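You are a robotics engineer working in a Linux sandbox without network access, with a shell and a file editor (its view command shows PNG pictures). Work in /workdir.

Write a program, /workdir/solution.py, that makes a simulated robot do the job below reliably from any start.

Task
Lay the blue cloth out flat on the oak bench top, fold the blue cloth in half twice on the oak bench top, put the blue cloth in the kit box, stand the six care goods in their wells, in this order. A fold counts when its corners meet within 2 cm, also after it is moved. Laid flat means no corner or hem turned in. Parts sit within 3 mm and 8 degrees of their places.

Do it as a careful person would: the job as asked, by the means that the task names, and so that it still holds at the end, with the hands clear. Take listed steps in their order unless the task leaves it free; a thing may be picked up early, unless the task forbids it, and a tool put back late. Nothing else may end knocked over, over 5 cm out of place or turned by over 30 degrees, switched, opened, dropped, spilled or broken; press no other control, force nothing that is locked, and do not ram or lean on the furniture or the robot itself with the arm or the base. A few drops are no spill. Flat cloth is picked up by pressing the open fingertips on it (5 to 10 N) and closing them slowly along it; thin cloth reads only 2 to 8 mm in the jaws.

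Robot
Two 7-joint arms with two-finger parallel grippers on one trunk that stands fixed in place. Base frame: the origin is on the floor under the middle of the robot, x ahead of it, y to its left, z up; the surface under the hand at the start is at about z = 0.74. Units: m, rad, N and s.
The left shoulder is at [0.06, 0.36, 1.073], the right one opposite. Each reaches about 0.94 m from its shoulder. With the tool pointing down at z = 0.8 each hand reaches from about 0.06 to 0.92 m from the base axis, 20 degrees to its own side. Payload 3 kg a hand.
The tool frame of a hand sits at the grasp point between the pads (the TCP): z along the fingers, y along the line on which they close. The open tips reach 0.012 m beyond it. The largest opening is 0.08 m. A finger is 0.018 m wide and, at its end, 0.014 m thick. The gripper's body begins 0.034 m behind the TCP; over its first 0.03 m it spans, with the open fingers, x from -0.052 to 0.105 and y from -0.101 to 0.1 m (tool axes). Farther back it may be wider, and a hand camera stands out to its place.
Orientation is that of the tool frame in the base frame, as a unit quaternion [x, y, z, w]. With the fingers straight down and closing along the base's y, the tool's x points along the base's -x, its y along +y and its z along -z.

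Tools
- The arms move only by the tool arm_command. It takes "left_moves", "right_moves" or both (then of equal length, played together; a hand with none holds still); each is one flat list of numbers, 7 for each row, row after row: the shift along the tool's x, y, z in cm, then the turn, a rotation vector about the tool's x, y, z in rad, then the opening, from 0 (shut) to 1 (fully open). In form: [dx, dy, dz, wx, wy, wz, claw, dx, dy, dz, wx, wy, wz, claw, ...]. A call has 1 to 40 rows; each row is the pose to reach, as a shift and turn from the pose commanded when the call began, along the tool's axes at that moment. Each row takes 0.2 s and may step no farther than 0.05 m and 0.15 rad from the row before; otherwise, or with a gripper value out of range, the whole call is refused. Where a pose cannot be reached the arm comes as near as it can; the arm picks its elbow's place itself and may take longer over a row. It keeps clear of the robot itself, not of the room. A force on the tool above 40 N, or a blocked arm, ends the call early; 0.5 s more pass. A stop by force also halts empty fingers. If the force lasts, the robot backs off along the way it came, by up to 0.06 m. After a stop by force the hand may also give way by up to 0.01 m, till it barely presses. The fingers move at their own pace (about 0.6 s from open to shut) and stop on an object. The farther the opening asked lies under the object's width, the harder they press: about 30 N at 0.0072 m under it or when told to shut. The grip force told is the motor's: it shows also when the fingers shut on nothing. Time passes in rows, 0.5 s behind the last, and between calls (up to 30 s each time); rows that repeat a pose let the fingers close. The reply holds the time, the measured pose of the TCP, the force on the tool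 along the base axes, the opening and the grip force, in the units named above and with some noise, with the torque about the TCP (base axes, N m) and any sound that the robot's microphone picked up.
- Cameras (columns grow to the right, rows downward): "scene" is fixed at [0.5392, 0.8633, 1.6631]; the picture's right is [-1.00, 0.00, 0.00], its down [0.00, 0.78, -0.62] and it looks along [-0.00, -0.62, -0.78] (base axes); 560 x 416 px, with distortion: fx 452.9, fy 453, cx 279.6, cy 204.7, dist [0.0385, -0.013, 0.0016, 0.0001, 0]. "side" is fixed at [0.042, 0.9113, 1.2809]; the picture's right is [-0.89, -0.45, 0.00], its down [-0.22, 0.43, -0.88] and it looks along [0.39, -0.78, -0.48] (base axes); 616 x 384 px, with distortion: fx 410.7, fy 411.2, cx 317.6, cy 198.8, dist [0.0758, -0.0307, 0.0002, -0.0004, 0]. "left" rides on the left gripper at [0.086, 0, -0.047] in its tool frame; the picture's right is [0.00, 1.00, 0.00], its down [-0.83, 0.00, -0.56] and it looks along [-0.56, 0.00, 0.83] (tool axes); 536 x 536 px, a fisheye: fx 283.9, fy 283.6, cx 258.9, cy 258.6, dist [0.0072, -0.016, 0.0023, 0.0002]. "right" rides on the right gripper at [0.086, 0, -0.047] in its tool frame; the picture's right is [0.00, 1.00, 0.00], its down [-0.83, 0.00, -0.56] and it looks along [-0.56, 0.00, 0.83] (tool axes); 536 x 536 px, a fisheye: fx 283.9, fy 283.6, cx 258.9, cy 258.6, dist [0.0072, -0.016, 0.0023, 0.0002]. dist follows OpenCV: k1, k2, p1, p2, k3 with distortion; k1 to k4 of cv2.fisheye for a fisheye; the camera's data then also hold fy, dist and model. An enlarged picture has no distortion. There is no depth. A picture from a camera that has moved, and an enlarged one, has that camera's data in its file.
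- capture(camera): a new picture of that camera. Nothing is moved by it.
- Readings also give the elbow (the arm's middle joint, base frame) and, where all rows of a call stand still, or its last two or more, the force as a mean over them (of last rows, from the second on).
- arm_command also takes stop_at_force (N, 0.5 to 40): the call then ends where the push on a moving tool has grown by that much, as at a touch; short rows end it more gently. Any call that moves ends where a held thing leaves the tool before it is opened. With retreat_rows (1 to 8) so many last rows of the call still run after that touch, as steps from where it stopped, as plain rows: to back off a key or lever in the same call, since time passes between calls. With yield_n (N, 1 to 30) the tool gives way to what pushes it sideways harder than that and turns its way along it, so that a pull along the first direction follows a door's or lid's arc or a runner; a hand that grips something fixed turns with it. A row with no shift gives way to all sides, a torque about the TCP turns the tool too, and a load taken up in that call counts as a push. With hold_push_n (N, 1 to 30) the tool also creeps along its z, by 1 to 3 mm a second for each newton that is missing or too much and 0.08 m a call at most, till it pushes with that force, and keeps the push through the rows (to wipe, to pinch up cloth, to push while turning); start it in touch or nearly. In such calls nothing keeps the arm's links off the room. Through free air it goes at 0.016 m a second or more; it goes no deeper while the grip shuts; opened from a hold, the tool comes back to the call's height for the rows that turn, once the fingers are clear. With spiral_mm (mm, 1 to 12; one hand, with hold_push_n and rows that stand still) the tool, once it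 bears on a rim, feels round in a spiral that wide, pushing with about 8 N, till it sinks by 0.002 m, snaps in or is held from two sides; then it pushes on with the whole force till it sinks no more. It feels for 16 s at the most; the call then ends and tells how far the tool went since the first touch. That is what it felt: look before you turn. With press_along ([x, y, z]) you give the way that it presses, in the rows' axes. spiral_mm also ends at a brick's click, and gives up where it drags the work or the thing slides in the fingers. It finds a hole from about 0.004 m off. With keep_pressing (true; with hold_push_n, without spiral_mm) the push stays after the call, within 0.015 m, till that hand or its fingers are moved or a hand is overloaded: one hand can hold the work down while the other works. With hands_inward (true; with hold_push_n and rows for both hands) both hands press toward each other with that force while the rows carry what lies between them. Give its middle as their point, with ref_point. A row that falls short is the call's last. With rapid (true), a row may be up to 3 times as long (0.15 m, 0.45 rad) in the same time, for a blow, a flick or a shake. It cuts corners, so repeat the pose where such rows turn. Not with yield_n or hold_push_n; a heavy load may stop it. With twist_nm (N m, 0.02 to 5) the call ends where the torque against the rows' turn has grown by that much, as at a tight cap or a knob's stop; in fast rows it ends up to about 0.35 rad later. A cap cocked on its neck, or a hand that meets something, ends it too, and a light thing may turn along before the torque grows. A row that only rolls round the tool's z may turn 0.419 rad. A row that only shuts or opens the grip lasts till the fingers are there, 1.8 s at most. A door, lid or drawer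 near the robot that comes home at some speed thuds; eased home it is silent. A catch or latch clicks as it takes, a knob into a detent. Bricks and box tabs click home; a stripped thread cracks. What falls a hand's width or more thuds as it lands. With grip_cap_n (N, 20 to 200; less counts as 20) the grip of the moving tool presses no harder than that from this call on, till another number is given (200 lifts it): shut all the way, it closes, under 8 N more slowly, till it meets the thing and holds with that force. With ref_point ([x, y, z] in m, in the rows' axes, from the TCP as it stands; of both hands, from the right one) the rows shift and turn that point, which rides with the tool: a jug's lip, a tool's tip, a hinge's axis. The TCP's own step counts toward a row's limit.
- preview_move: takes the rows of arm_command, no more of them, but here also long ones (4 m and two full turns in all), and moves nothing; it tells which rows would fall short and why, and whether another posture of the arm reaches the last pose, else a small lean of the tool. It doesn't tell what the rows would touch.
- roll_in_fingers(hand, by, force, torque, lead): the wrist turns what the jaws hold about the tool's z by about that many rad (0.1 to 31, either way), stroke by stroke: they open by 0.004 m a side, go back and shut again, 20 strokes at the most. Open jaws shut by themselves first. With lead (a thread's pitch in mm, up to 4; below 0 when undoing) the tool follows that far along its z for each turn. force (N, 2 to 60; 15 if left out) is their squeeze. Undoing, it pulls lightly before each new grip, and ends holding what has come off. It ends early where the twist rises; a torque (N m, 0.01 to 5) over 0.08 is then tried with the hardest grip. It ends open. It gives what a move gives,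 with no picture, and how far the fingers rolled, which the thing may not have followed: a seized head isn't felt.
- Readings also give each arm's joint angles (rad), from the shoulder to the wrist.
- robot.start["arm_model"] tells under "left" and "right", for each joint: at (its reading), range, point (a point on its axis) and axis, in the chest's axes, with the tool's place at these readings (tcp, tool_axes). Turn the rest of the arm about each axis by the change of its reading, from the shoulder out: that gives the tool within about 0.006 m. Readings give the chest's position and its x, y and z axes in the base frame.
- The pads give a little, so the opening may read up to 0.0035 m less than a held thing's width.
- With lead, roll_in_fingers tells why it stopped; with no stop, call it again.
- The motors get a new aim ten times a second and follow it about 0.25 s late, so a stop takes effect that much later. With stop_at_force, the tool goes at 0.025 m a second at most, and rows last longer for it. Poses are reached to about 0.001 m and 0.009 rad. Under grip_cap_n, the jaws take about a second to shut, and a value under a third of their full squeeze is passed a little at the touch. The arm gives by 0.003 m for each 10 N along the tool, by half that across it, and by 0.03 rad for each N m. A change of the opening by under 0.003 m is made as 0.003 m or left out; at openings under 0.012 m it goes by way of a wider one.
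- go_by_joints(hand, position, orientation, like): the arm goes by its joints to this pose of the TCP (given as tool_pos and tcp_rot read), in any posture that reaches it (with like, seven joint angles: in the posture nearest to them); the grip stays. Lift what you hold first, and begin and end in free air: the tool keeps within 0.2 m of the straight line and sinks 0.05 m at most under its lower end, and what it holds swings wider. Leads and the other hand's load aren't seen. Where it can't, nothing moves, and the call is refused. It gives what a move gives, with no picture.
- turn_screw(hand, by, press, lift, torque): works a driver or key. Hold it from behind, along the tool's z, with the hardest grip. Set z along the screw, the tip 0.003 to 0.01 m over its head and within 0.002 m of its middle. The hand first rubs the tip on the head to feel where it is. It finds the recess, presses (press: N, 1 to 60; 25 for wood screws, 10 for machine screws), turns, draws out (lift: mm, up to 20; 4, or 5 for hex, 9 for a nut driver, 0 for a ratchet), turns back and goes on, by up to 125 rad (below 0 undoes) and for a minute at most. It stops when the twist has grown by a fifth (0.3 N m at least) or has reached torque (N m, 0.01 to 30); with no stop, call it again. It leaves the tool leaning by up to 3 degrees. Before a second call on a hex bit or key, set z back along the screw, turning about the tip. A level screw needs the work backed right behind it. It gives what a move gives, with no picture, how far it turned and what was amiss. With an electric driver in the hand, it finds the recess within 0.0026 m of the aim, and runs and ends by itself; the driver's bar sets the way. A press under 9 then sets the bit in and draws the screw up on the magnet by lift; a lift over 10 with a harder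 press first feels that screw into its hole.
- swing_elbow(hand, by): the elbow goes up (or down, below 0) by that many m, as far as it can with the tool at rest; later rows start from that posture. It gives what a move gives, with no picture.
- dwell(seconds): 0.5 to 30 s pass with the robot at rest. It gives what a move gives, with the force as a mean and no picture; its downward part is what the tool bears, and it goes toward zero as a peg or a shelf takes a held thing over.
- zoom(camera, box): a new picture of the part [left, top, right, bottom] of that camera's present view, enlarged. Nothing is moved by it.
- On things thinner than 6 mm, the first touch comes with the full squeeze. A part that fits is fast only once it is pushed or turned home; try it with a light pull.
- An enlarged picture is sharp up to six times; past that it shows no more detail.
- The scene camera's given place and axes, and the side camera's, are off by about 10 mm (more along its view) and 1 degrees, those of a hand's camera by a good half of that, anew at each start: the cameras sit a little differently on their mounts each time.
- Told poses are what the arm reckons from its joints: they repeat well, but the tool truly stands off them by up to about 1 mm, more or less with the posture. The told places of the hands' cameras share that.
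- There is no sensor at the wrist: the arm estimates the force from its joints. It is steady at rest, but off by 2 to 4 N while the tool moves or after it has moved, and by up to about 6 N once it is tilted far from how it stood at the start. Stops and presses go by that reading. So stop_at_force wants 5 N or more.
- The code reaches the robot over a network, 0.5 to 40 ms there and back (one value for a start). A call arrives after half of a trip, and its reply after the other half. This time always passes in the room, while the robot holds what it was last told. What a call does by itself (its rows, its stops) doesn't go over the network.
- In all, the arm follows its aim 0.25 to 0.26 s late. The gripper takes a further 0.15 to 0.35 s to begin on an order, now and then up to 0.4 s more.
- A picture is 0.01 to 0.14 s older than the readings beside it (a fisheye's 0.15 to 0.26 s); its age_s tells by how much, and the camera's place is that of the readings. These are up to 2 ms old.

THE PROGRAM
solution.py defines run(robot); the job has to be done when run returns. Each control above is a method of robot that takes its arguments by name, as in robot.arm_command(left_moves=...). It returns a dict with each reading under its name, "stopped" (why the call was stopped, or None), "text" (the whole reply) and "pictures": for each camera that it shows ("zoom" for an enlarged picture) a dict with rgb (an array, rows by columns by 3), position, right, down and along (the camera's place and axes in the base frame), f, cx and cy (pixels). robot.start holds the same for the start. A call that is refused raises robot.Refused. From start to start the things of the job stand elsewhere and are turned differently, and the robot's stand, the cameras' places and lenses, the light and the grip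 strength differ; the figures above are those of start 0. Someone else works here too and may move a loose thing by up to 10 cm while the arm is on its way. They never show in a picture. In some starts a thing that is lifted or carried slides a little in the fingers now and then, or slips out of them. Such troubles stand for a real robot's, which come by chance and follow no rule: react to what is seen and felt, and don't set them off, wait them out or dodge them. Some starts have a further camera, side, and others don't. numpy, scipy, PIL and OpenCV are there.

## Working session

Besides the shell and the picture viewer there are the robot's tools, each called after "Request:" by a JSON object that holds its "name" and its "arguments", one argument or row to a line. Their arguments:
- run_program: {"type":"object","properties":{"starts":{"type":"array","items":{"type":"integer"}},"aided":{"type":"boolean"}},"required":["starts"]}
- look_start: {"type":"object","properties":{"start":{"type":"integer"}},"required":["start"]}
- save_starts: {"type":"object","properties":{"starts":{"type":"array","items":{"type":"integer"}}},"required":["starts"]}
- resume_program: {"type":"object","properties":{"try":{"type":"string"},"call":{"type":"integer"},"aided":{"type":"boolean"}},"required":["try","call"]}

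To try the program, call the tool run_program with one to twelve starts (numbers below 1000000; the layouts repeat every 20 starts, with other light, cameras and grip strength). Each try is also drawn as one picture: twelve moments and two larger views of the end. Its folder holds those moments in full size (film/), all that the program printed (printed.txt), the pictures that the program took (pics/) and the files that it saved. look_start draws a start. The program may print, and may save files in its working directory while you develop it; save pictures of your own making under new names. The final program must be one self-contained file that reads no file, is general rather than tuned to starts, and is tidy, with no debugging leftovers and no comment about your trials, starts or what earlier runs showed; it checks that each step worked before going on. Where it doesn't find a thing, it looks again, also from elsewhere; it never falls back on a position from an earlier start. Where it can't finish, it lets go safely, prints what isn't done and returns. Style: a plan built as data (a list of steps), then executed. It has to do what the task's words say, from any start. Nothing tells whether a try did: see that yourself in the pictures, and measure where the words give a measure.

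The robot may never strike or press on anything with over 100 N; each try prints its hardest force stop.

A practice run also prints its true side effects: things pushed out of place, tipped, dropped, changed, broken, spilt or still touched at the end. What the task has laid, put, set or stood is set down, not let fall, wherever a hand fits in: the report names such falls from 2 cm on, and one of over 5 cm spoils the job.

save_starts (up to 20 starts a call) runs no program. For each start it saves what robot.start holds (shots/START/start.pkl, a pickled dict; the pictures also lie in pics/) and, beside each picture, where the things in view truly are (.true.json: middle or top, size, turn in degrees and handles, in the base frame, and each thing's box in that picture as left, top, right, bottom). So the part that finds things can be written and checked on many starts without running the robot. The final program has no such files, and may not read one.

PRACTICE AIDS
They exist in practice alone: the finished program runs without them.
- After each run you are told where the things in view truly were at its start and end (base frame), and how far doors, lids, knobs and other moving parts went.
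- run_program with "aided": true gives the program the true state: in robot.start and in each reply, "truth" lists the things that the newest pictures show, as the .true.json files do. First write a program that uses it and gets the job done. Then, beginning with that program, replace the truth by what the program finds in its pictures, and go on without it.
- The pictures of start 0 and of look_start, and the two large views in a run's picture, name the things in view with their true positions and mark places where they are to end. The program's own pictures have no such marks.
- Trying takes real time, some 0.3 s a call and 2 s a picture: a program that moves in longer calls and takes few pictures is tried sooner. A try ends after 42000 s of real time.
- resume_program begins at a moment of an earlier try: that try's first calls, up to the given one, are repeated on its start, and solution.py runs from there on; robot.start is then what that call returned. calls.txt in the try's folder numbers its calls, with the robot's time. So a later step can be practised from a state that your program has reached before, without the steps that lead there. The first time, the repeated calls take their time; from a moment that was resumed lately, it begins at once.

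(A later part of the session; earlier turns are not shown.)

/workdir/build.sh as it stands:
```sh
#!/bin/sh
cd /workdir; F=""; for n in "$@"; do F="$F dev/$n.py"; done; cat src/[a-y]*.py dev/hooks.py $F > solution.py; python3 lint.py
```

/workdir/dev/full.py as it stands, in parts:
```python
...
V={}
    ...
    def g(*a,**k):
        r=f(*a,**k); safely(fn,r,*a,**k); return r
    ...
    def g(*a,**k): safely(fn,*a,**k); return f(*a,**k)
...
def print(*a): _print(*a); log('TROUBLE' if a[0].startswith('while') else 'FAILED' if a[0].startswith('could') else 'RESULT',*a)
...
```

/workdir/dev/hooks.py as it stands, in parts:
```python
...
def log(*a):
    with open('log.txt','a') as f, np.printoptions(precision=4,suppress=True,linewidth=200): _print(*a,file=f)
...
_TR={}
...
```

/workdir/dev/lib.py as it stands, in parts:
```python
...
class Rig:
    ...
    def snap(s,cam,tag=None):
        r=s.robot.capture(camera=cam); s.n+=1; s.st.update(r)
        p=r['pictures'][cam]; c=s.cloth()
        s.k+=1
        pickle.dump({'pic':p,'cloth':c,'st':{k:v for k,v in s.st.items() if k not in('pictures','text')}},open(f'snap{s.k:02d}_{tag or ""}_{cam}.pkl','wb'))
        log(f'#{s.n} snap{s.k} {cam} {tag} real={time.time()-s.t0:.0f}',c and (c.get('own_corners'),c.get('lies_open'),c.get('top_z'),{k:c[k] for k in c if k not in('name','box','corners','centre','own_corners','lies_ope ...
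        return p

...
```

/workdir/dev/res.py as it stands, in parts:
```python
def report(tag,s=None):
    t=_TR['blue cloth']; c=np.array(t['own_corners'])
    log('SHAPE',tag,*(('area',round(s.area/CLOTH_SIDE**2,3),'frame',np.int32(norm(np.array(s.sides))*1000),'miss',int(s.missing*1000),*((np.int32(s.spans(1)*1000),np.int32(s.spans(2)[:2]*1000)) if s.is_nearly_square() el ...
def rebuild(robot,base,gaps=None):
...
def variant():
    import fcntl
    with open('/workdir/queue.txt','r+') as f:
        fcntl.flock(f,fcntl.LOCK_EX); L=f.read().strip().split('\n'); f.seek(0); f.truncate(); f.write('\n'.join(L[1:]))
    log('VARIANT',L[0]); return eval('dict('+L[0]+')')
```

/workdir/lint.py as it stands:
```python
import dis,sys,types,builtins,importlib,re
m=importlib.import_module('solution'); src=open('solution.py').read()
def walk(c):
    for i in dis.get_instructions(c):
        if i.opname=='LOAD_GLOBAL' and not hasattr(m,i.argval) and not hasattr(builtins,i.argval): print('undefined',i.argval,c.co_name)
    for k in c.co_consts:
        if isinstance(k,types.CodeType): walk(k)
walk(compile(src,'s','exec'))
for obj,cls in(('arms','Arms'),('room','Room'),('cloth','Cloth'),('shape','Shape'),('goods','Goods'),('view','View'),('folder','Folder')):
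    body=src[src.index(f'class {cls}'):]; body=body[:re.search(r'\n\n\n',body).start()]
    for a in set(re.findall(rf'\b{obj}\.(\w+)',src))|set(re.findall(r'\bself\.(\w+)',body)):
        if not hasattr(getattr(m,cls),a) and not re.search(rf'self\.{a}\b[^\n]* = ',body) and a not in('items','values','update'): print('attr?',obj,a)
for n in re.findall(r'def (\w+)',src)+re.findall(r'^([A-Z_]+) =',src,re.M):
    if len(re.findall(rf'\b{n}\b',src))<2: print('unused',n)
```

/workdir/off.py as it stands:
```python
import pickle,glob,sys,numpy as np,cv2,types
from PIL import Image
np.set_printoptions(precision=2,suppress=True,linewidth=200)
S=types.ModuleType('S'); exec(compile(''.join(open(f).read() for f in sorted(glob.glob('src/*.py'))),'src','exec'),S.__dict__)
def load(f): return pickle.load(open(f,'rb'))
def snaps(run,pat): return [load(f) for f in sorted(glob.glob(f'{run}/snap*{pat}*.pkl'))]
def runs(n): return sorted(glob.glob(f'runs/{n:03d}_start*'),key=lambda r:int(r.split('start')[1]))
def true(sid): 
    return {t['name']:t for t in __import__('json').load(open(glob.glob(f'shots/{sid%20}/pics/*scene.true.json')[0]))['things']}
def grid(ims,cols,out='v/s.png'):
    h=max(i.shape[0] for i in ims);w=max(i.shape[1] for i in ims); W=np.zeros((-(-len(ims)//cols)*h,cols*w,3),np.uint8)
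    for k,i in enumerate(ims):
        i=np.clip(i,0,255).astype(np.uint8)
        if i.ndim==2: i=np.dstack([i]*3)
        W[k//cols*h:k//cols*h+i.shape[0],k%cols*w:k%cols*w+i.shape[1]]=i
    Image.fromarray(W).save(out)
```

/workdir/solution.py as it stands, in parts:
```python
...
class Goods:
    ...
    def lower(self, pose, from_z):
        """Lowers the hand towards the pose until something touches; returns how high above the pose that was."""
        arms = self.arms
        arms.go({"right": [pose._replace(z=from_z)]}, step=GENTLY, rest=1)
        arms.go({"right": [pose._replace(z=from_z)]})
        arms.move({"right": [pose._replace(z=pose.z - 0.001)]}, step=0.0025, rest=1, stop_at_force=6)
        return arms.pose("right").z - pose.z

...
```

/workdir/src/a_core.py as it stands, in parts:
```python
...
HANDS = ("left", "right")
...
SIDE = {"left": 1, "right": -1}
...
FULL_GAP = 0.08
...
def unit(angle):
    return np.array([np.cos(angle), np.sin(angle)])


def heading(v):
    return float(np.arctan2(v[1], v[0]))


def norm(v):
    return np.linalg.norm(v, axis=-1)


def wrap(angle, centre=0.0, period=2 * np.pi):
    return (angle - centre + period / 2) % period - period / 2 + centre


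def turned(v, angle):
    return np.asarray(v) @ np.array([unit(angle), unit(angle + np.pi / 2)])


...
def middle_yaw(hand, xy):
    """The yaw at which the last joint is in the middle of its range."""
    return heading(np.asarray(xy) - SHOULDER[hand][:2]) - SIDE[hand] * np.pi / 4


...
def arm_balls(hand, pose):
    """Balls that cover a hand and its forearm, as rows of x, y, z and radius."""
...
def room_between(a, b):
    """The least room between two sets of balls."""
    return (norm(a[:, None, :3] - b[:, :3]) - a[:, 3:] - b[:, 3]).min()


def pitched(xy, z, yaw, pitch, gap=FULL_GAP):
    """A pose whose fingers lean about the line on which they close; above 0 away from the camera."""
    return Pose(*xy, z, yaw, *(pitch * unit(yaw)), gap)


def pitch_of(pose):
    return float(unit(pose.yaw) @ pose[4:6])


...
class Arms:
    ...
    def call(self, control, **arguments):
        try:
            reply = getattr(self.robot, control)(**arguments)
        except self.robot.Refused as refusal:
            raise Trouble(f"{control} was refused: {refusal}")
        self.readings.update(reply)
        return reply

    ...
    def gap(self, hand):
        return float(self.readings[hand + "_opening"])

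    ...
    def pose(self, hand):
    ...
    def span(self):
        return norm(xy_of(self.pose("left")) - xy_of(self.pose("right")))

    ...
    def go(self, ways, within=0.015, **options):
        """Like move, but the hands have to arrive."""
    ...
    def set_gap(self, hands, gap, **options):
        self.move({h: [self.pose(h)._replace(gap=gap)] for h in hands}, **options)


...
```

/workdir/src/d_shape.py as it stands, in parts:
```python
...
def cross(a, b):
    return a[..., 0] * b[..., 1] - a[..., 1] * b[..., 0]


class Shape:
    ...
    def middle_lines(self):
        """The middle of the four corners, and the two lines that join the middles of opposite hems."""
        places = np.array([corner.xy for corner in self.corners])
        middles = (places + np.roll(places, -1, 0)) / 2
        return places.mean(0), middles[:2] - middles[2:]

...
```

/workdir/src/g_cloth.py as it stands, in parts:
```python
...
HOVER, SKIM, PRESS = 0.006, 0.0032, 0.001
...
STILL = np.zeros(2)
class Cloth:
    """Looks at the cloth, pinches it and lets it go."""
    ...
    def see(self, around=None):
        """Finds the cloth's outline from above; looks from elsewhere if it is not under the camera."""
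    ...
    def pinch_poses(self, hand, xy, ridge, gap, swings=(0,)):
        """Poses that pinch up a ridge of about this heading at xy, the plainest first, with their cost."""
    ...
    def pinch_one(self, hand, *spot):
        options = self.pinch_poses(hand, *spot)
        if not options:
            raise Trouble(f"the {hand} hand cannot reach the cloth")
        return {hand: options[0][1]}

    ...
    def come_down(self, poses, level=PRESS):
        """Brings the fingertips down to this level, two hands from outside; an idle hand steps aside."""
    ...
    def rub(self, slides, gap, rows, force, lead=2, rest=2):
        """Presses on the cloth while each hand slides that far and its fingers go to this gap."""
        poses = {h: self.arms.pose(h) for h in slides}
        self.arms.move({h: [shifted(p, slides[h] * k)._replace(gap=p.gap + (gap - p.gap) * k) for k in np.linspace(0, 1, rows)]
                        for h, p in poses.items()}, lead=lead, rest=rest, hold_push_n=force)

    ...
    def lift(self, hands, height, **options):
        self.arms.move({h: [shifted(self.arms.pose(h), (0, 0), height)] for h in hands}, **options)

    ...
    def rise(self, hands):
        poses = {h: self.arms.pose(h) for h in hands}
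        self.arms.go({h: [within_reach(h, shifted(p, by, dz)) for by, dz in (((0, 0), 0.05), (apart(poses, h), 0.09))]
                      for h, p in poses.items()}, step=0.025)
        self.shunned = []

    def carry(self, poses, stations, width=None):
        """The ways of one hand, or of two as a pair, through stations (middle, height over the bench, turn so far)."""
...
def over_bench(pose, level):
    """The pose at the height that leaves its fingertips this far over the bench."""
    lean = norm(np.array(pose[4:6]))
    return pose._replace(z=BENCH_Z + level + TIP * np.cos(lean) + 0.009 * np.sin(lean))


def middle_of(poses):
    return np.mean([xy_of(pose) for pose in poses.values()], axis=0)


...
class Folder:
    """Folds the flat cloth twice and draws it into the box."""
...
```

View /workdir/v/s.png

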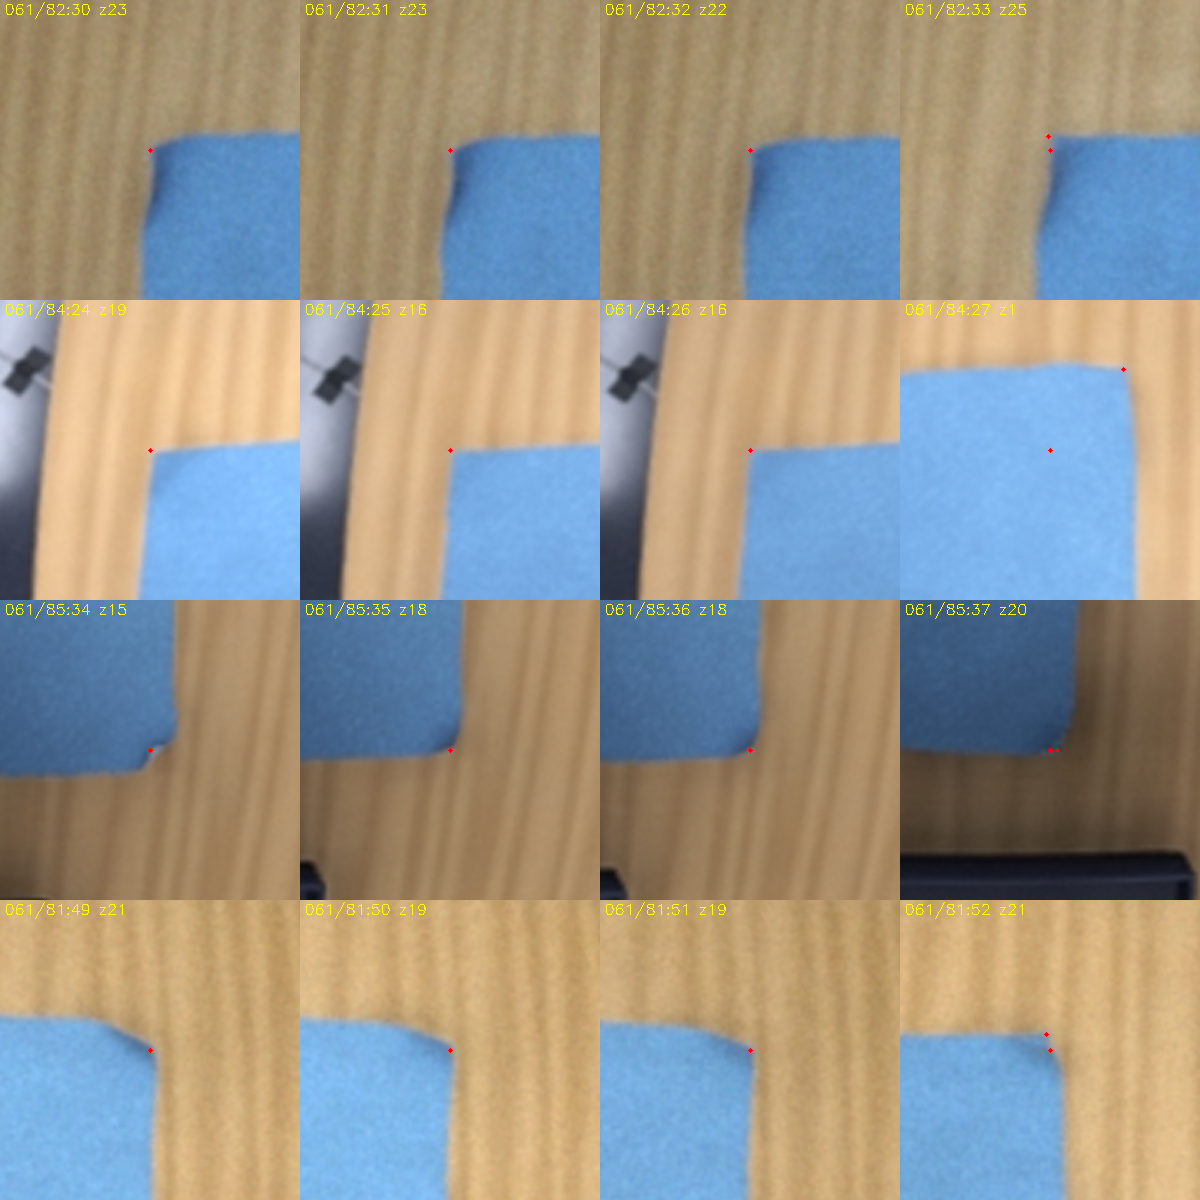

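```bash
cd /workdir; cat > t52.py <<'E'
from off import *
import re
def fit(c):
    best=None
    for sg in (1,-1):
      q=np.array([[-1,-1],[1,-1],[1,1],[-1,1]])*[1,sg]*.1425
      for k in range(4):
        i=[j for j in range(4) if j!=k]; A=q[i]-q[i].mean(0); B=c[i,:2]-c[i,:2].mean(0); t=np.arctan2(S.cross(A,B).sum(),(A*B).sum()); r=S.turned(q-q[i].mean(0),t)+c[i,:2].mean(0)-c[:,:2]
        e=S.norm(r[i]).sum()
        if best is None or e<best[0]: best=(e,r,sg)
    return best
for run in sorted(sum((glob.glob('runs/'+r+'_start*') for r in sys.argv[1:]),[])):
    L=open(run+'/log.txt').read().split('\n'); last=None; o=[]
    for l in L:
        m=re.search(r'snap(\d+).*\(\[\[(.*?)\]\], ',l)
        if l.startswith('#') and m: last=np.array(eval('[['+m.group(2)+']]'))
        w=l.split()
        if l.startswith('LAY '):
            P=np.array(re.findall(r'array\(\[\s*(\S+)\s*,\s*(\S+?)\s*,',l),float)
            o.append('| L'+('o' if w[1]=='True' else '')+''.join(str(int(np.argmin(S.norm(last[:,:2]-p)))) if S.norm(last[:,:2]-p).min()<.05 else '-' for p in P))
        elif l.startswith(('SMOOTH','BRUSH')): o.append(l[0].lower())
        elif re.match(r'SHAPE \d',l):
            if float(w[3])>.85:
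                e,r,sg=fit(last); o.append(('+' if sg>0 else '-')+'('+' '.join(f'{a:.0f}/{b:.0f}' for a,b in zip(S.norm(r)*1000,(last[:,2]-.74)*1000))+')')
        elif l.startswith('SHAPE f1 '): o.append('F1\n    ')
    print(run[5:],' '.join(o))
E
python3 t52.py 061 060
```

```text
060_start60 | L0- | L32 | L3- | L32 | L3- | L32 | L32 | L32 +(5/3 39/13 4/1 7/1) s +(8/1 12/13 8/1 1/1) s +(3/2 19/13 3/1 4/1) s +(4/2 12/13 4/1 1/1) F1
    
060_start61 | L3- | L02 | L3- | L32 | L32 +(14/3 51/22 7/1 20/1) b +(7/3 10/18 5/1 35/1) s +(38/3 14/18 7/1 11/1) s +(7/1 11/18 5/1 30/1) s +(30/1 13/17 4/1 10/1) s +(6/1 9/18 4/1 26/1) | L01 +(18/1 5/4 1/1 4/9) s +(6/2 9/6 3/1 21/7) s +(5/1 1/7 0/1 1/6) F1
     | L01 | L0- +(3/2 35/17 2/1 3/8) b +(4/2 34/17 2/1 3/8) s +(2/2 3/12 2/1 0/7) F1
    
060_start62 | L32 | L01 | L03 +(3/1 5/4 7/1 28/1) b +(3/1 5/4 7/1 27/1) b +(3/1 8/3 5/1 19/1) s +(3/1 2/2 10/1 2/1) s +(4/1 3/2 1/1 2/1) F1
     | L12 | L-2 b +(18/1 95/1 31/1 38/2) b +(16/1 88/1 29/1 39/2) b +(24/1 41/1 25/1 100/2) b +(21/1 39/1 22/1 86/1) | L03 +(20/1 42/1 24/1 115/3) b +(20/1 41/1 23/1 112/3) b +(22/1 37/1 25/1 114/1) b +(30/1 52/1 31/1 107/1) b +(26/1 42/1 28/1 129/1) | Lo12 | L03 -(11/1 58/24 7/6 15/3) b -(8/1 9/21 6/6 27/3) s -(25/1 8/16 11/4 14/7) b -(25/1 8/16 11/4 14/7)
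060_start63 | L30 | L21 +(6/5 25/1 5/1 10/1) b +(6/5 24/1 4/1 10/1) b +(9/6 49/1 9/1 6/1) | L30 +(7/2 14/1 7/1 52/1) b +(7/2 14/1 7/1 52/1) b +(7/2 14/1 7/1 52/1) | Lo30 +(10/1 15/1 6/1 55/3) b +(10/1 15/1 6/1 54/3) b +(9/1 16/1 8/1 49/1) | L21 +(8/1 13/1 6/1 42/1) b +(8/1 12/1 5/1 42/1) b +(10/2 61/1 16/1 20/1) b +(11/2 50/1 13/1 22/1) b +(15/1 19/1 10/1 54/2) | Lo30 | L21 -(20/1 6/1 16/1 48/15) b -(20/1 4/1 16/1 45/15) | L01 -(14/1 69/0 15/1 23/15) b -(10/1 62/0 10/1 10/17) b -(10/1 54/1 10/1 9/17) b -(13/1 26/1 15/1 5/17) s -(7/1 35/1 7/1 14/17) s -(9/1 19/1 12/1 7/16) | L32 -(9/1 8/1 5/1 84/1) b -(9/1 8/1 5/1 83/1) b -(9/1 10/1 7/1 84/1) b -(7/1 12/1 5/1 85/1)
060_start64 | L02 | L02 | L02 | L03 | L23 | L23 | L10 | L21 | L10 +(2/1 3/6 5/1 31/1) s +(10/1 1/5 11/1 18/1) b +(10/1 1/5 11/1 17/1) b +(10/1 4/5 12/1 35/1) s +(2/1 6/5 4/1 34/1) s +(6/1 1/5 7/1 18/1) | L10 +(10/1 3/2 12/1 28/1) b +(9/1 2/2 10/1 22/1) b +(9/1 5/1 12/1 44/1) s +(26/1 8/2 13/1 12/0) | Lo23 | L10
060_start65 | L02 | L02 | L-- | L01 | L-- | L-- | L-- | L30 | L3- | L01 -(5/11 110/1 7/11 8/6) | L32 | L32 | L32
060_start66 | L32 | L0- | L-1 | L03 | L32 +(11/1 70/36 3/1 11/1) b +(11/1 25/10 3/1 11/1) s +(10/2 6/7 23/1 4/3) s +(2/2 14/6 2/1 2/2) F1
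     | L-- | L-2 | L-2 | L01 +(1/1 5/3 5/9 16/1) s +(1/1 1/3 6/5 1/1) F1
    
060_start68 | L02 | L03 | L-1 | L32 | L32 +(7/1 11/10 7/13 32/1) s +(6/1 9/10 19/13 11/1) b +(5/1 8/10 19/13 11/1) b +(11/1 3/10 13/12 18/1) s +(3/1 7/10 4/8 18/1) s +(3/1 3/10 4/8 15/1) s +(2/1 6/10 4/8 16/1) | L01 +(4/1 1/7 5/8 13/1) s +(1/1 4/7 3/9 13/1) s +(2/1 2/7 3/9 6/1) F1
     | L--
060_start69 | L02 | L32 b | L01 +(3/1 21/6 4/2 7/1) b +(3/1 21/6 4/2 7/1) b +(7/2 12/8 5/1 25/1) s +(9/1 4/11 4/2 1/1) F1
     | L-- | L3- | L31 | L3- | L31 | L-1 | L31 | L32
060_start70 | L02 | L03 | L03 b | L12 +(80/10 12/10 13/1 24/1) | L13 | L23 b +(16/16 17/19 16/1 80/1) b +(15/16 15/19 11/2 81/1) b +(10/16 15/19 8/1 89/1) s | L23 +(13/14 12/20 6/2 96/1) b +(13/14 12/20 6/2 95/1) b +(10/14 13/20 8/1 99/1) s | L10 +(22/1 3/6 25/1 80/1) b +(23/1 2/6 24/1 79/1) | L10 | L23 b b | L10
060_start72 | L12 | L02 | L01 | L32 | L32 | L32 | L01 +(14/5 29/9 35/1 79/1) b +(13/5 25/16 34/1 77/1) b | L32 b b | L01 | L32 | L3- | L3-
060_start77 | L02 | L32 | L-- +(6/5 38/27 4/1 3/1) b +(6/5 19/20 4/1 3/1) s +(4/4 3/18 12/1 2/1) F1
     | L1- | L13 | L13 | L-3 | L1- | L0-
061_start80 | L-2 | L0- | L3- | L10 +(2/4 4/3 5/3 83/1) | L21 +(7/4 12/13 7/3 74/1) b +(4/4 2/1 3/3 73/1) b | L10 +(4/6 3/6 4/2 17/8) s +(9/6 3/1 1/2 4/5) s +(0/4 1/2 0/2 7/5) F1
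     | L-- | L-0 | L-- | L-0 | L-- | L-- | L13 | L23
061_start81 | L32 | L01 | L-1 | L30 +(7/5 54/17 17/13 11/3) b +(6/5 14/20 20/13 8/3) | Lo30 b | L32 b | Lo30 b | Lo30 b | Lo32 | L13 | L12 | L1- | L03 b b | Lo23 b b b | L10 +(3/5 44/12 6/3 6/1) b +(4/6 17/21 4/3 2/1) s +(3/6 13/19 4/3 2/1) s +(2/5 14/19 2/2 2/1) F1
    
061_start82 | L3- | L30 +(4/3 12/4 7/1 6/3) b +(2/2 6/4 7/1 11/3) | Lo30 b | L21 -(7/6 48/2 15/16 10/8) b -(7/5 46/2 11/16 5/7) | L30 -(3/6 52/2 7/16 4/6) b -(4/5 57/2 6/15 4/5) | Lo30 | L32 | L21 +(4/1 22/22 5/1 3/1) b +(4/1 15/23 5/1 3/1) s +(2/1 16/23 0/1 2/1) s +(2/1 13/22 1/1 2/1) F1
     | L2- | L-1 | L3- | L-- | L12 | L-2 | L31 | L--
061_start83 | L32 | L-- | L31 | L30 | L01 +(21/3 8/10 6/17 6/4) s +(3/2 11/10 2/11 5/3) s +(0/2 1/11 5/11 1/1) F1
     | L-- | L-1 | L0- | L01 | L32 -(14/1 12/1 8/6 28/2) b -(7/3 14/1 2/8 6/2) | Lo32 b | L01 +(6/6 5/2 71/6 10/5) | L03 +(37/1 10/3 1/2 9/2) s +(6/4 10/3 6/2 29/2) s +(0/3 1/1 1/1 4/1) F1
    
061_start84 | L02 | L03 +(2/1 49/16 5/19 6/1) b +(2/1 25/19 5/19 6/1) s +(2/1 12/16 4/20 2/1) s +(2/1 14/16 2/9 2/1) F1
     | L-- | L-3 | L02 | L-2 | L32 | L01 | L03 -(14/1 56/9 9/8 14/12) b -(13/1 45/9 6/8 12/12) | Lo23 b | L10 +(12/14 68/1 4/1 9/1) b +(10/14 49/23 4/1 7/1) b +(10/14 44/23 3/1 7/1) b +(7/12 44/23 2/1 6/1) | L23 +(8/14 44/22 4/1 6/1)
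061_start85 | L02 | L12 | L01 | L23 | L-- | L30 +(13/3 11/16 14/1 51/3) b +(9/3 14/16 9/1 41/4) s +(5/3 15/15 6/1 3/1) b +(4/3 5/18 7/1 5/1) s +(3/3 11/18 2/1 3/2) F1
    
061_start86 | L3- | L01 +(3/5 5/12 6/1 33/1) s +(11/5 2/3 0/1 2/1) s +(1/4 1/3 1/1 9/1) F1
    
061_start87 | L-2 | L01 | L32 -(4/1 18/1 3/2 6/2) s -(3/1 10/1 3/2 1/2) s -(1/1 10/1 2/1 1/2) F1
     | L0- | L02 | L32 -(4/1 7/3 7/1 24/1) b -(4/1 8/3 6/1 23/1) | Lo32 | L01 +(4/6 5/12 6/7 31/14) s +(2/7 3/12 6/6 3/9) s +(3/4 6/12 1/4 2/9) F1
    
061_start88 | L32 | L30 +(5/4 12/6 104/2 10/1) s | L10 +(4/5 6/12 2/1 17/4) s +(15/5 4/6 6/1 4/1) s +(6/4 1/6 2/1 2/1) F1
     | L-- | L-0 | L30 | L1- | L-3 | L03 -(5/3 2/1 4/1 8/5) s -(5/2 1/1 2/1 3/5) s -(1/1 1/1 3/1 1/5) F1
    
061_start89 | L02 | L-- | L12 | L01 +(8/1 51/14 10/1 2/1) b +(9/1 40/12 10/1 1/1) s +(5/1 23/13 5/5 8/1) s +(3/1 7/11 2/5 1/1) F1
     | L-- | L-- | L-1 | L-- | L-1 | L-2 | L-- | L32 +(11/3 23/12 4/4 10/1) s +(11/3 4/7 3/5 2/1) s +(3/1 4/7 1/3 2/1) F1
    
061_start90 | L02 | L32 | L30 | L02 | L03 | L32 +(10/10 41/17 2/1 11/1) s +(5/11 5/17 16/1 3/1) s +(3/5 15/17 3/1 4/1) F1
     | L-- | L-- | L-2 | L-3 | L1- | L01 b | L32 +(7/1 23/17 19/1 56/1) s | L-- | L01 | L03
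061_start92 | L32 | L-2 | L30 +(31/16 19/22 2/9 17/0) s +(9/17 6/12 21/8 10/-22) s +(4/11 1/12 5/3 16/-22) s +(7/12 3/12 16/3 8/-20) s +(6/11 1/12 7/3 11/-20) | L21 +(16/15 1/8 6/1 5/1) s +(8/12 2/8 1/1 3/1) s +(6/12 1/7 1/1 2/1) F1
     | L-- | L-- | L30 | L21 | L31 | L30 -(7/1 15/6 10/9 59/1) b -(5/1 3/4 4/8 47/1) | L21 -(16/1 72/19 21/8 31/1) b -(10/1 10/1 12/8 48/1) | Lo21 | L30 | L-- | L2-
```

```bash
cd /workdir; grep -h '^edges' runs/061_*/log.txt; for s in 86 90 83; do grep -B6 -m1 'SHAPE f1 ' runs/061_start$s/log.txt | cut -c1-200; done; grep -B4 -m1 'SHAPE f1 ' runs/039_start54/log.txt | cut -c1-200; head -5 runs/048_start54/log.txt | cut -c1-200; head -3 runs/048_start54/calls.txt; ls runs/048_start54
cat > t53.py <<'E'
from off import *
class R:
    def clearance(s,p): return S.clearance(p,np.zeros((0,4)),(2,-2))
C=S.Cloth(None,R())
for c in ((.5,.08),(.56,.08),(.62,.08),(.56,.2),(.62,.2),(.6,0)):
  c=np.array(c); C.room.work=c; out=[]
  for ang in (0,20,45,90,135,160,180):
    u=S.unit(np.radians(ang)); best=None
    O=[[(k,p,S.arm_balls(h,p)) for k,p in C.pinch_poses(h,c+S.SIDE[h]*.05*u,S.heading(u),.08)] for h in S.HANDS]
    r=[(S.room_between(a[2],b[2]),round(S.pitch_of(a[1]),2),round(S.pitch_of(b[1]),2)) for a in O[0] for b in O[1]]
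    out.append((ang,[round(float(v),3) for v in max(r)]) if r else (ang,None))
  print(c,out)
E
python3 t53.py
```

```text
edges [ 0.3413  1.0397 -0.6394  0.5593] bay [ 0.6055 -0.2193] work [0.55 0.08]
edges [ 0.3894  1.0923 -0.7424  0.4611] bay [ 0.6561 -0.3207] work [0.5719 0.08  ]
edges [ 0.2404  0.9378 -0.688   0.5083] bay [ 0.5032 -0.2687] work [0.55 0.08]
edges [ 0.3411  1.0382 -0.5912  0.6083] bay [ 0.6049 -0.1707] work [0.55   0.1178]
edges [ 0.3898  1.0906 -0.6927  0.5091] bay [ 0.6544 -0.2714] work [0.5723 0.08  ]
edges [ 0.2924  0.9893 -0.54    0.6571] bay [ 0.5561 -0.1191] work [0.55   0.1694]
edges [ 0.2404  0.9371 -0.6848  0.5114] bay [ 0.5035 -0.2676] work [0.55 0.08]
edges [ 0.2401  0.9407 -0.6904  0.5117] bay [ 0.5038 -0.2701] work [0.55 0.08]
edges [ 0.1887  0.8884 -0.5395  0.659 ] bay [ 0.4521 -0.1189] work [0.55   0.1696]
edges [ 0.2909  0.9869 -0.6854  0.5098] bay [ 0.5523 -0.2679] work [0.55 0.08]
edges [ 0.3887  1.0843 -0.7344  0.4609] bay [ 0.6521 -0.3193] work [0.5712 0.08  ]
edges [ 0.4392  1.1388 -0.5898  0.6102] bay [ 0.7039 -0.1684] work [0.6217 0.1201]
#91  n=14  real=1441 clk=191.4 L=[0.4662, 0.1994, 0.7601, -1.568, 0.0028, -0.0028] F=[3.3, -0.7, 2.4] o=0.002 g=23.9 e=0.349 q3=0.33 R=[0.4651, -0.0399, 0.7616, 1.5736, 0.0, -0.0057] F=[1.1, -1.2, 0.6
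#92  n=1  real=1451 clk=192.5 L=[0.4662, 0.1993, 0.7602, -1.568, 0.0028, -0.0028] F=[3.6, -0.6, 2.2] o=0.03 g=0.1 e=0.349 q3=0.332 R=[0.465, -0.0399, 0.7616, 1.5736, -0.0014, -0.0071] F=[1.0, -1.2, 0.
#93  n=2  real=1457 clk=193.4 L=[0.4359, 0.1992, 0.7802, -1.568, 0.0042, -0.0014] F=[2.7, -1.1, 1.2] o=0.03 g=0.2 e=0.3491 q3=0.389 R=[0.4348, -0.0395, 0.7818, 1.5736, 0.0, -0.0057] F=[0.0, -1.3, 0.3]
#94  n=6  real=1461 clk=195.1 L=[0.4359, 0.2294, 0.87, -1.568, 0.0014, -0.0042] F=[3.2, -3.2, -0.8] o=0.03 g=0.1 e=0.3281 q3=0.733 R=[0.4355, -0.0703, 0.8718, 1.5722, -0.0014, -0.0042] F=[-0.7, -1.1, 
#95  n=10  real=1470 clk=198.4 L=[0.5805, 0.5173, 0.9618, -1.5708, 0.0028, 0.0057] F=[1.0, -0.6, 2.3] o=0.0801 g=0.0 e=0.4081 q3=0.332 R=[0.5086, 0.1127, 1.0407, 1.5679, 0.0008, -0.4433] F=[-1.1, 0.2,
#96 snap22 right see_fold-cloth-half ([[0.59, 0.221, 0.741], [0.591, -0.066, 0.741], [0.591, -0.064, 0.741], [0.592, 0.218, 0.742]], 0.5, 0.753)
SHAPE f1 area 0.495 frame [144 292] miss 9 | open 0.5 top 0.753 [287   2 282   3 285 284] [[-1, 144], [0, -143], [0, -141], [1, 141]]
#148  n=14  real=2384 clk=305.4 L=[0.4863, 0.2002, 0.7609, -1.5708, 0.0028, 0.0] F=[-0.6, -1.4, 2.1] o=0.0021 g=32.1 e=0.282 q3=-0.026 R=[0.4852, -0.0388, 0.7615, 1.5708, 0.0014, 0.0014] F=[-0.6, -0.5
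#149  n=1  real=2393 clk=306.6 L=[0.4863, 0.2001, 0.7609, -1.5708, 0.0, 0.0] F=[-0.7, -1.1, 1.6] o=0.03 g=0.1 e=0.282 q3=-0.026 R=[0.4852, -0.0389, 0.7616, 1.5708, -0.0014, 0.0014] F=[-0.9, -0.5, 2.2]
#150  n=2  real=2396 clk=307.5 L=[0.4566, 0.2, 0.7798, -1.5708, 0.0028, 0.0] F=[0.1, -1.9, 0.4] o=0.03 g=0.0 e=0.288 q3=-0.03 R=[0.4561, -0.0396, 0.7815, 1.568, 0.0, 0.0028] F=[-0.1, -0.3, 0.2] o=0.03
#151  n=6  real=2401 clk=309.2 L=[0.4568, 0.2303, 0.8705, -1.5708, 0.0, -0.0028] F=[0.6, -0.9, 1.1] o=0.03 g=0.1 e=0.3318 q3=-0.07 R=[0.4556, -0.0702, 0.8719, 1.5708, 0.0, 0.0028] F=[-0.6, -0.2, -1.3]
#152  n=10  real=2407 clk=311.9 L=[0.5707, 0.0026, 1.04, -1.5679, -0.0007, 0.4508] F=[-0.2, -1.1, 1.7] o=0.08 g=0.0 e=0.23 q3=0.113 R=[0.5809, -0.3589, 0.9602, 1.5722, -0.0028, -0.0] F=[-1.6, -0.4, -0
#153 snap27 left see_fold-cloth-half ([[0.609, 0.223, 0.744], [0.608, -0.064, 0.741], [0.611, -0.068, 0.748], [0.613, 0.218, 0.741]], 0.5, 0.755)
SHAPE f1 area 0.498 frame [144 292] miss 8 | open 0.5 top 0.755 [287   8 286   7 291 282] [[-1, 146], [-2, -141], [1, -145], [3, 141]]
#141  n=14  real=2469 clk=308.1 L=[0.4653, 0.2394, 0.7606, -1.5736, 0.0028, -0.0] F=[-0.2, -0.9, 1.8] o=0.0019 g=35.6 e=0.305 q3=0.002 R=[0.4651, -0.0007, 0.7611, 1.568, 0.0014, 0.0042] F=[0.4, -0.7, 
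#142  n=1  real=2478 clk=309.2 L=[0.4653, 0.2394, 0.7606, -1.5736, 0.0028, -0.0] F=[-0.1, -0.9, 1.5] o=0.0298 g=0.0 e=0.305 q3=0.002 R=[0.465, -0.0006, 0.7611, 1.568, 0.0014, 0.0042] F=[0.4, -0.4, 0.8
#143  n=2  real=2481 clk=310.1 L=[0.4354, 0.2392, 0.7811, -1.5736, 0.0028, -0.0] F=[0.4, -1.5, 0.8] o=0.0298 g=0.1 e=0.3101 q3=0.003 R=[0.4354, -0.0009, 0.7807, 1.568, 0.0014, 0.0042] F=[0.8, -1.2, 1.
#144  n=5  real=2486 clk=311.8 L=[0.4352, 0.2689, 0.8706, -1.5736, 0.0028, -0.0] F=[-0.5, 0.4, 0.2] o=0.0298 g=0.0 e=0.345 q3=-0.01 R=[0.435, -0.0302, 0.871, 1.568, 0.0014, 0.0042] F=[-0.2, 0.1, -0.3]
#145  n=10  real=2492 clk=314.4 L=[0.5499, 0.0404, 1.0401, -1.5708, -0.0029, 0.4447] F=[0.0, 0.5, 0.1] o=0.08 g=0.0 e=0.26 q3=0.187 R=[0.5801, -0.3228, 0.9596, 1.568, -0.0014, -0.0014] F=[0.3, 0.2, 0.
#146 snap26 left see_fold-cloth-half ([[0.589, 0.261, 0.742], [0.587, -0.024, 0.741], [0.588, -0.022, 0.758], [0.593, 0.262, 0.742]], 0.48, 0.758)
SHAPE f1 area 0.495 frame [144 291] miss 7 | open 0.48 top 0.758 [285  17 284   4 283 286] [[0, 142], [-2, -143], [-1, -141], [4, 143]]
#145  n=5  real=1745 clk=336.1 L=[0.4355, 0.2294, 0.8715, -1.5722, -0.0028, 0.0] F=[1.0, 0.1, 0.4] o=0.0299 g=0.0 R=[0.4355, -0.0691, 0.8703, 1.5722, -0.0, 0.0028] F=[0.7, -0.5, 1.3] o=0.0301 g=0.1
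#146  n=10  real=1751 clk=339.3 L=[0.5794, 0.5194, 0.961, -1.5736, 0.0, 0.0] F=[1.3, -0.1, 1.1] o=0.0801 g=0.0 R=[0.5092, 0.114, 1.0399, 1.5621, 0.0009, -0.4536] F=[0.1, -1.2, -0.1] o=0.0801 g=0.0
#147 snap29 right see_fold-cloth-half ([[0.59, 0.221, 0.741], [0.588, -0.064, 0.741], [0.593, -0.064, 0.747], [0.591, 0.222, 0.745]], 0.49, 0.754)
#148 go_by_joints n=0 {'hand': 'right', 'position': [0.5092, 0.114, 1.0399], 'orientation': [-0.6859917681481731, 0.6919916961494691, -0.15999808003455934, -0.15799810403412734], 'like': [0.8122547894
SHAPE f1 area 0.5 frame [145 291] miss 5 | open 0.49 top 0.754 [285   7 286   4 285 286] [[-1, 142], [-3, -143], [2, -143], [0, 143]]
VARIANT reps=2
#1  n=4  real=5 clk=343.3 L=[0.5794, 0.5208, 0.9597, -1.5637, 0.0028, 0.0] F=[1.4, -0.9, 1.9] o=0.0801 g=0.1 R=[0.5089, 0.1133, 1.0396, 1.565, -0.0013, -0.4536] F=[-2.3, 0.4, 0.6] o=0.0801 g=0.1
#2 snap1 right see ([[0.59, 0.221, 0.741], [0.588, -0.064, 0.741], [0.593, -0.064, 0.747], [0.591, 0.222, 0.745]], 0.49, 0.754)
SHAPE f1 area 0.501 frame [145 290] miss 5 | open 0.49 top 0.754 [285   7 286   4 285 286] [[-1, 142], [-3, -143], [2, -143], [0, 143]]
#3  n=19  real=14 clk=348.0 L=[0.5202, 0.0811, 0.7692, -0.004, 0.0, 0.004] F=[0.7, -0.8, 3.0] o=0.0801 g=0.1 R=[0.5803, -0.3596, 0.9593, 1.5736, 0.0057, -0.0028] F=[-1.5, -0.1, 1.0] o=0.0801 g=0.0
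1 0.1 s capture
2 0.1 s capture
3 2.9 s arm_command
calls.txt
film
film.png
log.txt
pics
printed.txt
snap001_see_right.pkl
snap002_see_left.pkl
snap003_see_left.pkl
snap004_see_left.pkl
solution.py
[0.5  0.08] [(0, [0.043, 0.45, 0.45]), (20, [0.043, 0.45, 0.45]), (45, [0.043, 0.45, 0.45]), (90, [0.043, 0.45, 0.45]), (135, [0.043, 0.45, 0.45]), (160, [0.043, 0.45, 0.45]), (180, [0.043, 0.45, 0.45])]
[0.56 0.08] [(0, [0.037, 0.45, 0.45]), (20, [0.043, 0.45, 0.45]), (45, [0.043, 0.45, 0.45]), (90, [0.043, 0.45, 0.45]), (135, [0.043, 0.45, 0.45]), (160, [0.043, 0.45, 0.45]), (180, [0.034, 0.45, 0.3])]
[0.62 0.08] [(0, [0.014, 0.45, 0.45]), (20, [0.043, 0.45, 0.45]), (45, [0.043, 0.45, 0.45]), (90, [0.043, 0.45, 0.45]), (135, [0.043, 0.45, 0.45]), (160, [0.034, 0.45, 0.3]), (180, [0.012, 0.45, 0.15])]
[0.56 0.2 ] [(0, [0.026, 0.45, 0.45]), (20, [0.043, 0.45, 0.45]), (45, [0.043, 0.45, 0.45]), (90, [0.043, 0.45, 0.45]), (135, [0.043, 0.45, 0.45]), (160, [0.017, 0.45, 0.0]), (180, [-0.015, 0.45, -0.15])]
[0.62 0.2 ] [(0, [0.003, 0.45, 0.45]), (20, [0.043, 0.45, 0.45]), (45, [0.043, 0.45, 0.45]), (90, [0.043, 0.45, 0.45]), (135, None), (160, None), (180, [-0.054, 0.45, 0.45])]
[0.6 0. ] [(0, [0.032, 0.45, 0.45]), (20, [0.043, 0.45, 0.45]), (45, [0.043, 0.45, 0.45]), (90, [0.043, 0.45, 0.45]), (135, [0.043, 0.45, 0.45]), (160, [0.043, 0.45, 0.45]), (180, [0.032, 0.45, 0.45])]
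```

```bash
cd /workdir; cat > dev/w.py <<'E'
def corners(): return np.array(_TR['blue cloth']['own_corners'])
def plies(c,way):
    o=np.argsort(-c[:,:2]@way); (Lb,Ub),(Lt,Ut)=[sorted(e,key=lambda i:c[i,2]) for e in(o[:2],o[2:])]; return Ub,Lb,Lt,Ut
def tell(tag,o,way,hung=False):
    c=corners(); Ub,Lb,Lt,Ut=o; f=lambda d:[int(round(1000*(-d[2] if hung else -d[:2]@way))),int(round(1000*d[:2]@turned(way,np.pi/2)))]
    log('RES',tag,o,[f(c[i]-c[Lb]) for i in(Ub,Lt,Ut)],'z',np.int32(1000*(c[list(o),2]-.74)),'gap',int(1000*norm(c[:,None,:2]-c[:,:2]).max()),'top',_TR['blue cloth']['top_z'])
def peek(a,tag):
    TAG[0]=tag; a.call('capture',camera='scene')
def run(robot):
    V.update(variant()); g=V.get; a,room,C=rebuild(robot,g('base','039_start54')); way=unit(-np.pi/2); F=Folder(C)
    TAG[0]='see'; s=C.see(room.work); o=plies(corners(),way)
    centre,lines=s.middle_lines(); line=min(lines,key=norm); ridge=wrap(heading(line),0,np.pi); u=unit(ridge); gap=g('gap',FULL_GAP)
    if g('two'):
        half=g('half',.05)
        poses={h:over_bench(pitched(centre+SIDE[h]*half*u,0,wrap(ridge+(np.pi if h=='left' else 0),middle_yaw(h,centre)),g('pitch',.4),gap),HOVER) for h in HANDS}
    else: poses=C.pinch_one('left',centre+g('off',0)*u,ridge,gap)
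    C.come_down(poses); C.rub(dict.fromkeys(poses,STILL),g('narrow',.028),7,g('force',20),lead=6,rest=4); C.lift(poses,g('up',.016),step=.006,rest=1); a.set_gap(poses,0.)
    log('hold',[a.gap(h) for h in poses]); poses={h:a.pose(h) for h in poses}
    peek(a,'gath'); log('RES gath',np.int32(1000*(corners()[list(o)]-[*centre,.74])).tolist())
    end=np.array([centre[0]+g('off',0),0.]); start=end-way*g('sweep',.29); w=a.span()+g('taut',.002) if g('two') else None
    a.go(C.carry(poses,[(middle_of(poses),.17,0),(start,.17,-ridge)],w),step=.025,rest=2)
    peek(a,'hang'); tell('hang',o,way,True)
    a.go(C.carry(poses,[(start,.16,-ridge),(end-.13*way,.105,-ridge),(end-.015*way,.03,-ridge),(end,.021,-ridge)],w),step=.025)
    peek(a,'laid'); tell('laid',o,way)
    a.set_gap(poses,.02); C.rise(poses); TAG[0]='see'; s=C.see(end-.06*way); report('f2',s); tell('f2',o,way)
E
./build.sh res full w; echo "two=1" > queue.txt
```

```text
attr? room min
attr? goods get
unused start_id
unused thing
```

Request:
{"name": "resume_program", "arguments": {
  "try": "039_start54",
  "call": 148,
  "aided": true
}}

```text
start 54: the program ran to its end; ended at 376 s after 17 calls; force stops 0; side effects: none; picture: runs/062_start54/film.png
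truly, at the start (base frame, m): blue cloth middle [0.588, 0.299, 0.759], its own corners [[0.49, 0.338, 0.746], [0.573, 0.29, 0.741], [0.641, 0.175, 0.773], [0.635, 0.4, 0.741]], 31% lying open; oak bench top top [0.69, -0.09, 0.74], turned -90.0 degrees; kit box top [0.6, -0.268, 0.744], turned -90.0 degrees; teal wash bottle middle [0.427, -0.377, 0.775], turned -166.0 degrees; yellow wax stick middle [0.442, -0.305, 0.768], turned 26.0 degrees; pink polish jar middle [0.447, -0.185, 0.761], turned -3.0 degrees; red dusting brush middle [0.449, -0.51, 0.768], turned 3.0 degrees; green silk reel middle [0.375, -0.416, 0.763], turned 30.0 degrees; purple pearl vial middle [0.505, -0.043, 0.765], turned 12.0 degrees; navy kit box middle [0.6, -0.32, 0.753], turned -90.0 degrees
truly, at the end (base frame, m): blue cloth middle [0.526, 0.045, 0.743], its own corners [[0.594, 0.113, 0.743], [0.59, 0.115, 0.742], [0.595, 0.111, 0.742], [0.593, 0.114, 0.748]], 24% lying open; oak bench top top [0.69, -0.09, 0.74], turned -90.0 degrees; kit box top [0.6, -0.268, 0.744], turned -90.0 degrees; teal wash bottle middle [0.427, -0.377, 0.775], turned -166.0 degrees; yellow wax stick middle [0.442, -0.305, 0.768], turned 26.0 degrees; pink polish jar middle [0.447, -0.185, 0.761], turned -3.0 degrees; red dusting brush middle [0.449, -0.51, 0.768], turned 3.0 degrees; green silk reel middle [0.375, -0.416, 0.763], turned 30.0 degrees; purple pearl vial middle [0.561, -0.537, 0.765], turned -43.0 degrees; orange seed bead jar middle [0.97, 0.41, 0.782], turned -99.0 degrees
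```

```bash
cd /workdir; grep -h '^RES\|^hold\|^SHAPE\|STOP' runs/062_*/log.txt | cut -c1-200
```

```text
SHAPE 0 area 0.501 frame [145 290] miss 5 | open 0.49 top 0.754 [285   7 286   4 285 286] [[-1, 142], [-3, -143], [2, -143], [0, 143]]
hold [0.0036, 0.0031]
RES gath [[76, -109, 6], [73, -111, 1], [70, 114, 1], [71, 114, 4]]
RES hang (np.int64(2), np.int64(1), np.int64(0), np.int64(3)) [[-5, 6], [1, 0], [-6, -3]] z [37 32 31 38] gap 43 top 0.92
RES laid (np.int64(2), np.int64(1), np.int64(0), np.int64(3)) [[-4, 5], [-1, 4], [0, 3]] z [2 2 2 7] gap 6 top 0.771
SHAPE 1 area 0.26 frame [147 148] miss 5 | open 0.24 top 0.751 [4 6 7 5 2 6] [[1, 0], [-3, 2], [2, -2], [0, 1]]
SHAPE f2 area 0.26 frame [147 148] miss 5 | open 0.24 top 0.751 [4 6 7 5 2 6] [[1, 0], [-3, 2], [2, -2], [0, 1]]
RES f2 (np.int64(2), np.int64(1), np.int64(0), np.int64(3)) [[-4, 5], [-2, 4], [-1, 3]] z [2 2 3 8] gap 6 top 0.751
```

```bash
cd /workdir; cut -c1-330 runs/062_start54/log.txt | grep '^#' ; printf 'two=1,half=.053,pitch=.35,gap=.07\ntwo=1,half=.05,pitch=.45,force=15\n' > queue.txt
```

```text
#1  n=4  real=2680 clk=343.3 L=[0.5794, 0.5208, 0.9597, -1.5637, 0.0028, 0.0] F=[1.4, -0.9, 1.7] o=0.0801 g=0.1 e=0.407 q3=0.283 R=[0.5089, 0.1133, 1.0396, 1.565, -0.0013, -0.4536] F=[-2.2, 0.4, 0.6] o=0.0801 g=0.1 e=-0.155 q3=-0.194
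#2 snap1 right see ([[0.59, 0.221, 0.741], [0.588, -0.064, 0.741], [0.593, -0.064, 0.747], [0.591, 0.222, 0.745]], 0.49, 0.754)
#3  n=20  real=2696 clk=348.1 L=[0.5706, 0.0819, 0.7719, -3.1375, -0.4026, 0.0012] F=[1.2, -1.7, 3.4] o=0.0801 g=0.1 e=0.3418 q3=0.627 R=[0.4716, 0.0802, 0.7724, 0.0061, 0.4007, 0.0073] F=[1.6, -0.3, 1.6] o=0.0801 g=0.0 e=-0.128 q3=-0.417
#4  n=5  real=2712 clk=349.7 L=[0.5714, 0.0803, 0.7568, -3.1293, -0.3987, -0.0045] F=[0.0, 0.9, 6.0] o=0.0799 g=0.0 e=0.3399 q3=0.613 R=[0.4712, 0.0809, 0.7564, 0.0082, 0.4026, 0.0016] F=[-1.6, -0.2, 1.8] o=0.0801 g=0.1 e=-0.119 q3=-0.415
#5  n=17 {'hold_push_n': 20} real=2787 clk=355.0 L=[0.5706, 0.0796, 0.7565, -3.1314, -0.3904, -0.006] F=[2.5, -1.5, 19.8] o=0.0275 g=0.1 e=0.3399 q3=0.613 R=[0.4759, 0.0839, 0.7559, 0.0102, 0.4046, 0.0061] F=[-1.6, -2.3, 22.0] o=0.0277 g=0.1 e=-0.1189 q3=-0.41
#6  n=4  real=2801 clk=356.3 L=[0.5677, 0.0807, 0.7642, -3.1314, -0.3987, -0.004] F=[1.8, 0.6, 1.4] o=0.0284 g=0.1 e=0.342 q3=0.623 R=[0.4754, 0.0804, 0.7618, 0.0102, 0.4007, 0.0] F=[0.5, 0.1, -1.7] o=0.0284 g=0.1 e=-0.1221 q3=-0.412
#7  n=1  real=2814 clk=357.4 L=[0.5677, 0.0808, 0.7642, -3.1314, -0.3987, -0.004] F=[1.6, 0.7, 1.3] o=0.0036 g=22.2 e=0.342 q3=0.623 R=[0.4754, 0.0804, 0.7618, 0.0102, 0.4007, 0.0] F=[0.7, 0.1, -1.6] o=0.0031 g=22.4 e=-0.1221 q3=-0.412
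#8 snap2 scene gath ([[0.592, 0.195, 0.741], [0.595, -0.031, 0.741], [0.598, -0.029, 0.746], [0.593, 0.195, 0.744]], 0.39, 0.772)
#9  n=17  real=2865 clk=361.3 L=[0.568, 0.2905, 0.9098, -3.1396, -0.4007, -0.0024] F=[-0.8, -0.9, 3.3] o=0.0036 g=21.8 e=0.4121 q3=0.712 R=[0.4745, 0.2897, 0.9107, 0.0061, 0.4007, 0.0012] F=[4.4, -1.0, -0.5] o=0.0031 g=22.2 e=-0.1001 q3=-0.246
#10 snap3 scene hang ([[0.586, 0.302, 0.771], [0.586, 0.297, 0.772], [0.592, 0.277, 0.777], [0.583, 0.32, 0.778]], 0.07, 0.92)
#11  n=15  real=2924 clk=364.9 L=[0.5684, -0.0009, 0.7615, -3.1416, -0.4007, -0.004] F=[-3.0, 0.7, 5.3] o=0.0036 g=21.9 e=0.296 q3=0.625 R=[0.4743, 0.0006, 0.7618, -0.0041, 0.3987, -0.0069] F=[6.6, -0.1, 1.2] o=0.0032 g=22.0 e=-0.1369 q3=-0.531
#12 snap4 scene laid ([[0.594, 0.113, 0.742], [0.59, 0.114, 0.742], [0.595, 0.11, 0.742], [0.593, 0.114, 0.747]], 0.21, 0.771)
#13  n=1  real=2953 clk=367.2 L=[0.5679, -0.0009, 0.7619, -3.1396, -0.3987, -0.0024] F=[1.6, 0.9, 1.4] o=0.0196 g=0.1 e=0.2959 q3=0.627 R=[0.475, 0.0004, 0.7618, -0.002, 0.3987, -0.0064] F=[1.1, -1.5, 1.0] o=0.0202 g=0.1 e=-0.138 q3=-0.527
#14  n=7  real=2970 clk=369.9 L=[0.6592, -0.002, 0.8511, -3.1396, -0.3987, -0.0024] F=[-0.5, -0.6, 3.0] o=0.0196 g=0.0 e=0.27 q3=0.618 R=[0.3832, 0.0025, 0.8516, -0.002, 0.3987, -0.0064] F=[-0.9, 1.4, -0.2] o=0.0202 g=0.1 e=-0.2102 q3=-0.812
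#15  n=17  real=2982 clk=374.5 L=[0.5796, 0.5191, 0.9615, -1.5708, 0.0, 0.0057] F=[2.3, -1.4, 0.8] o=0.0801 g=0.0 e=0.406 q3=0.279 R=[0.5003, 0.1151, 1.0406, 1.5693, 0.0011, -0.4491] F=[-0.2, 0.0, -0.4] o=0.0801 g=0.0 e=-0.141 q3=-0.468
#16 snap5 right see ([[0.594, 0.113, 0.743], [0.59, 0.115, 0.742], [0.595, 0.111, 0.742], [0.593, 0.114, 0.748]], 0.24, 0.751)
#17 go_by_joints n=0 {'hand': 'right'} real=2987 clk=375.8 R=[0.5007, 0.1152, 1.041, 1.5693, 0.0025, -0.4505] F=[0.2, -0.7, 1.5] o=0.0801 g=0.1 e=-0.158 q3=-0.183
```

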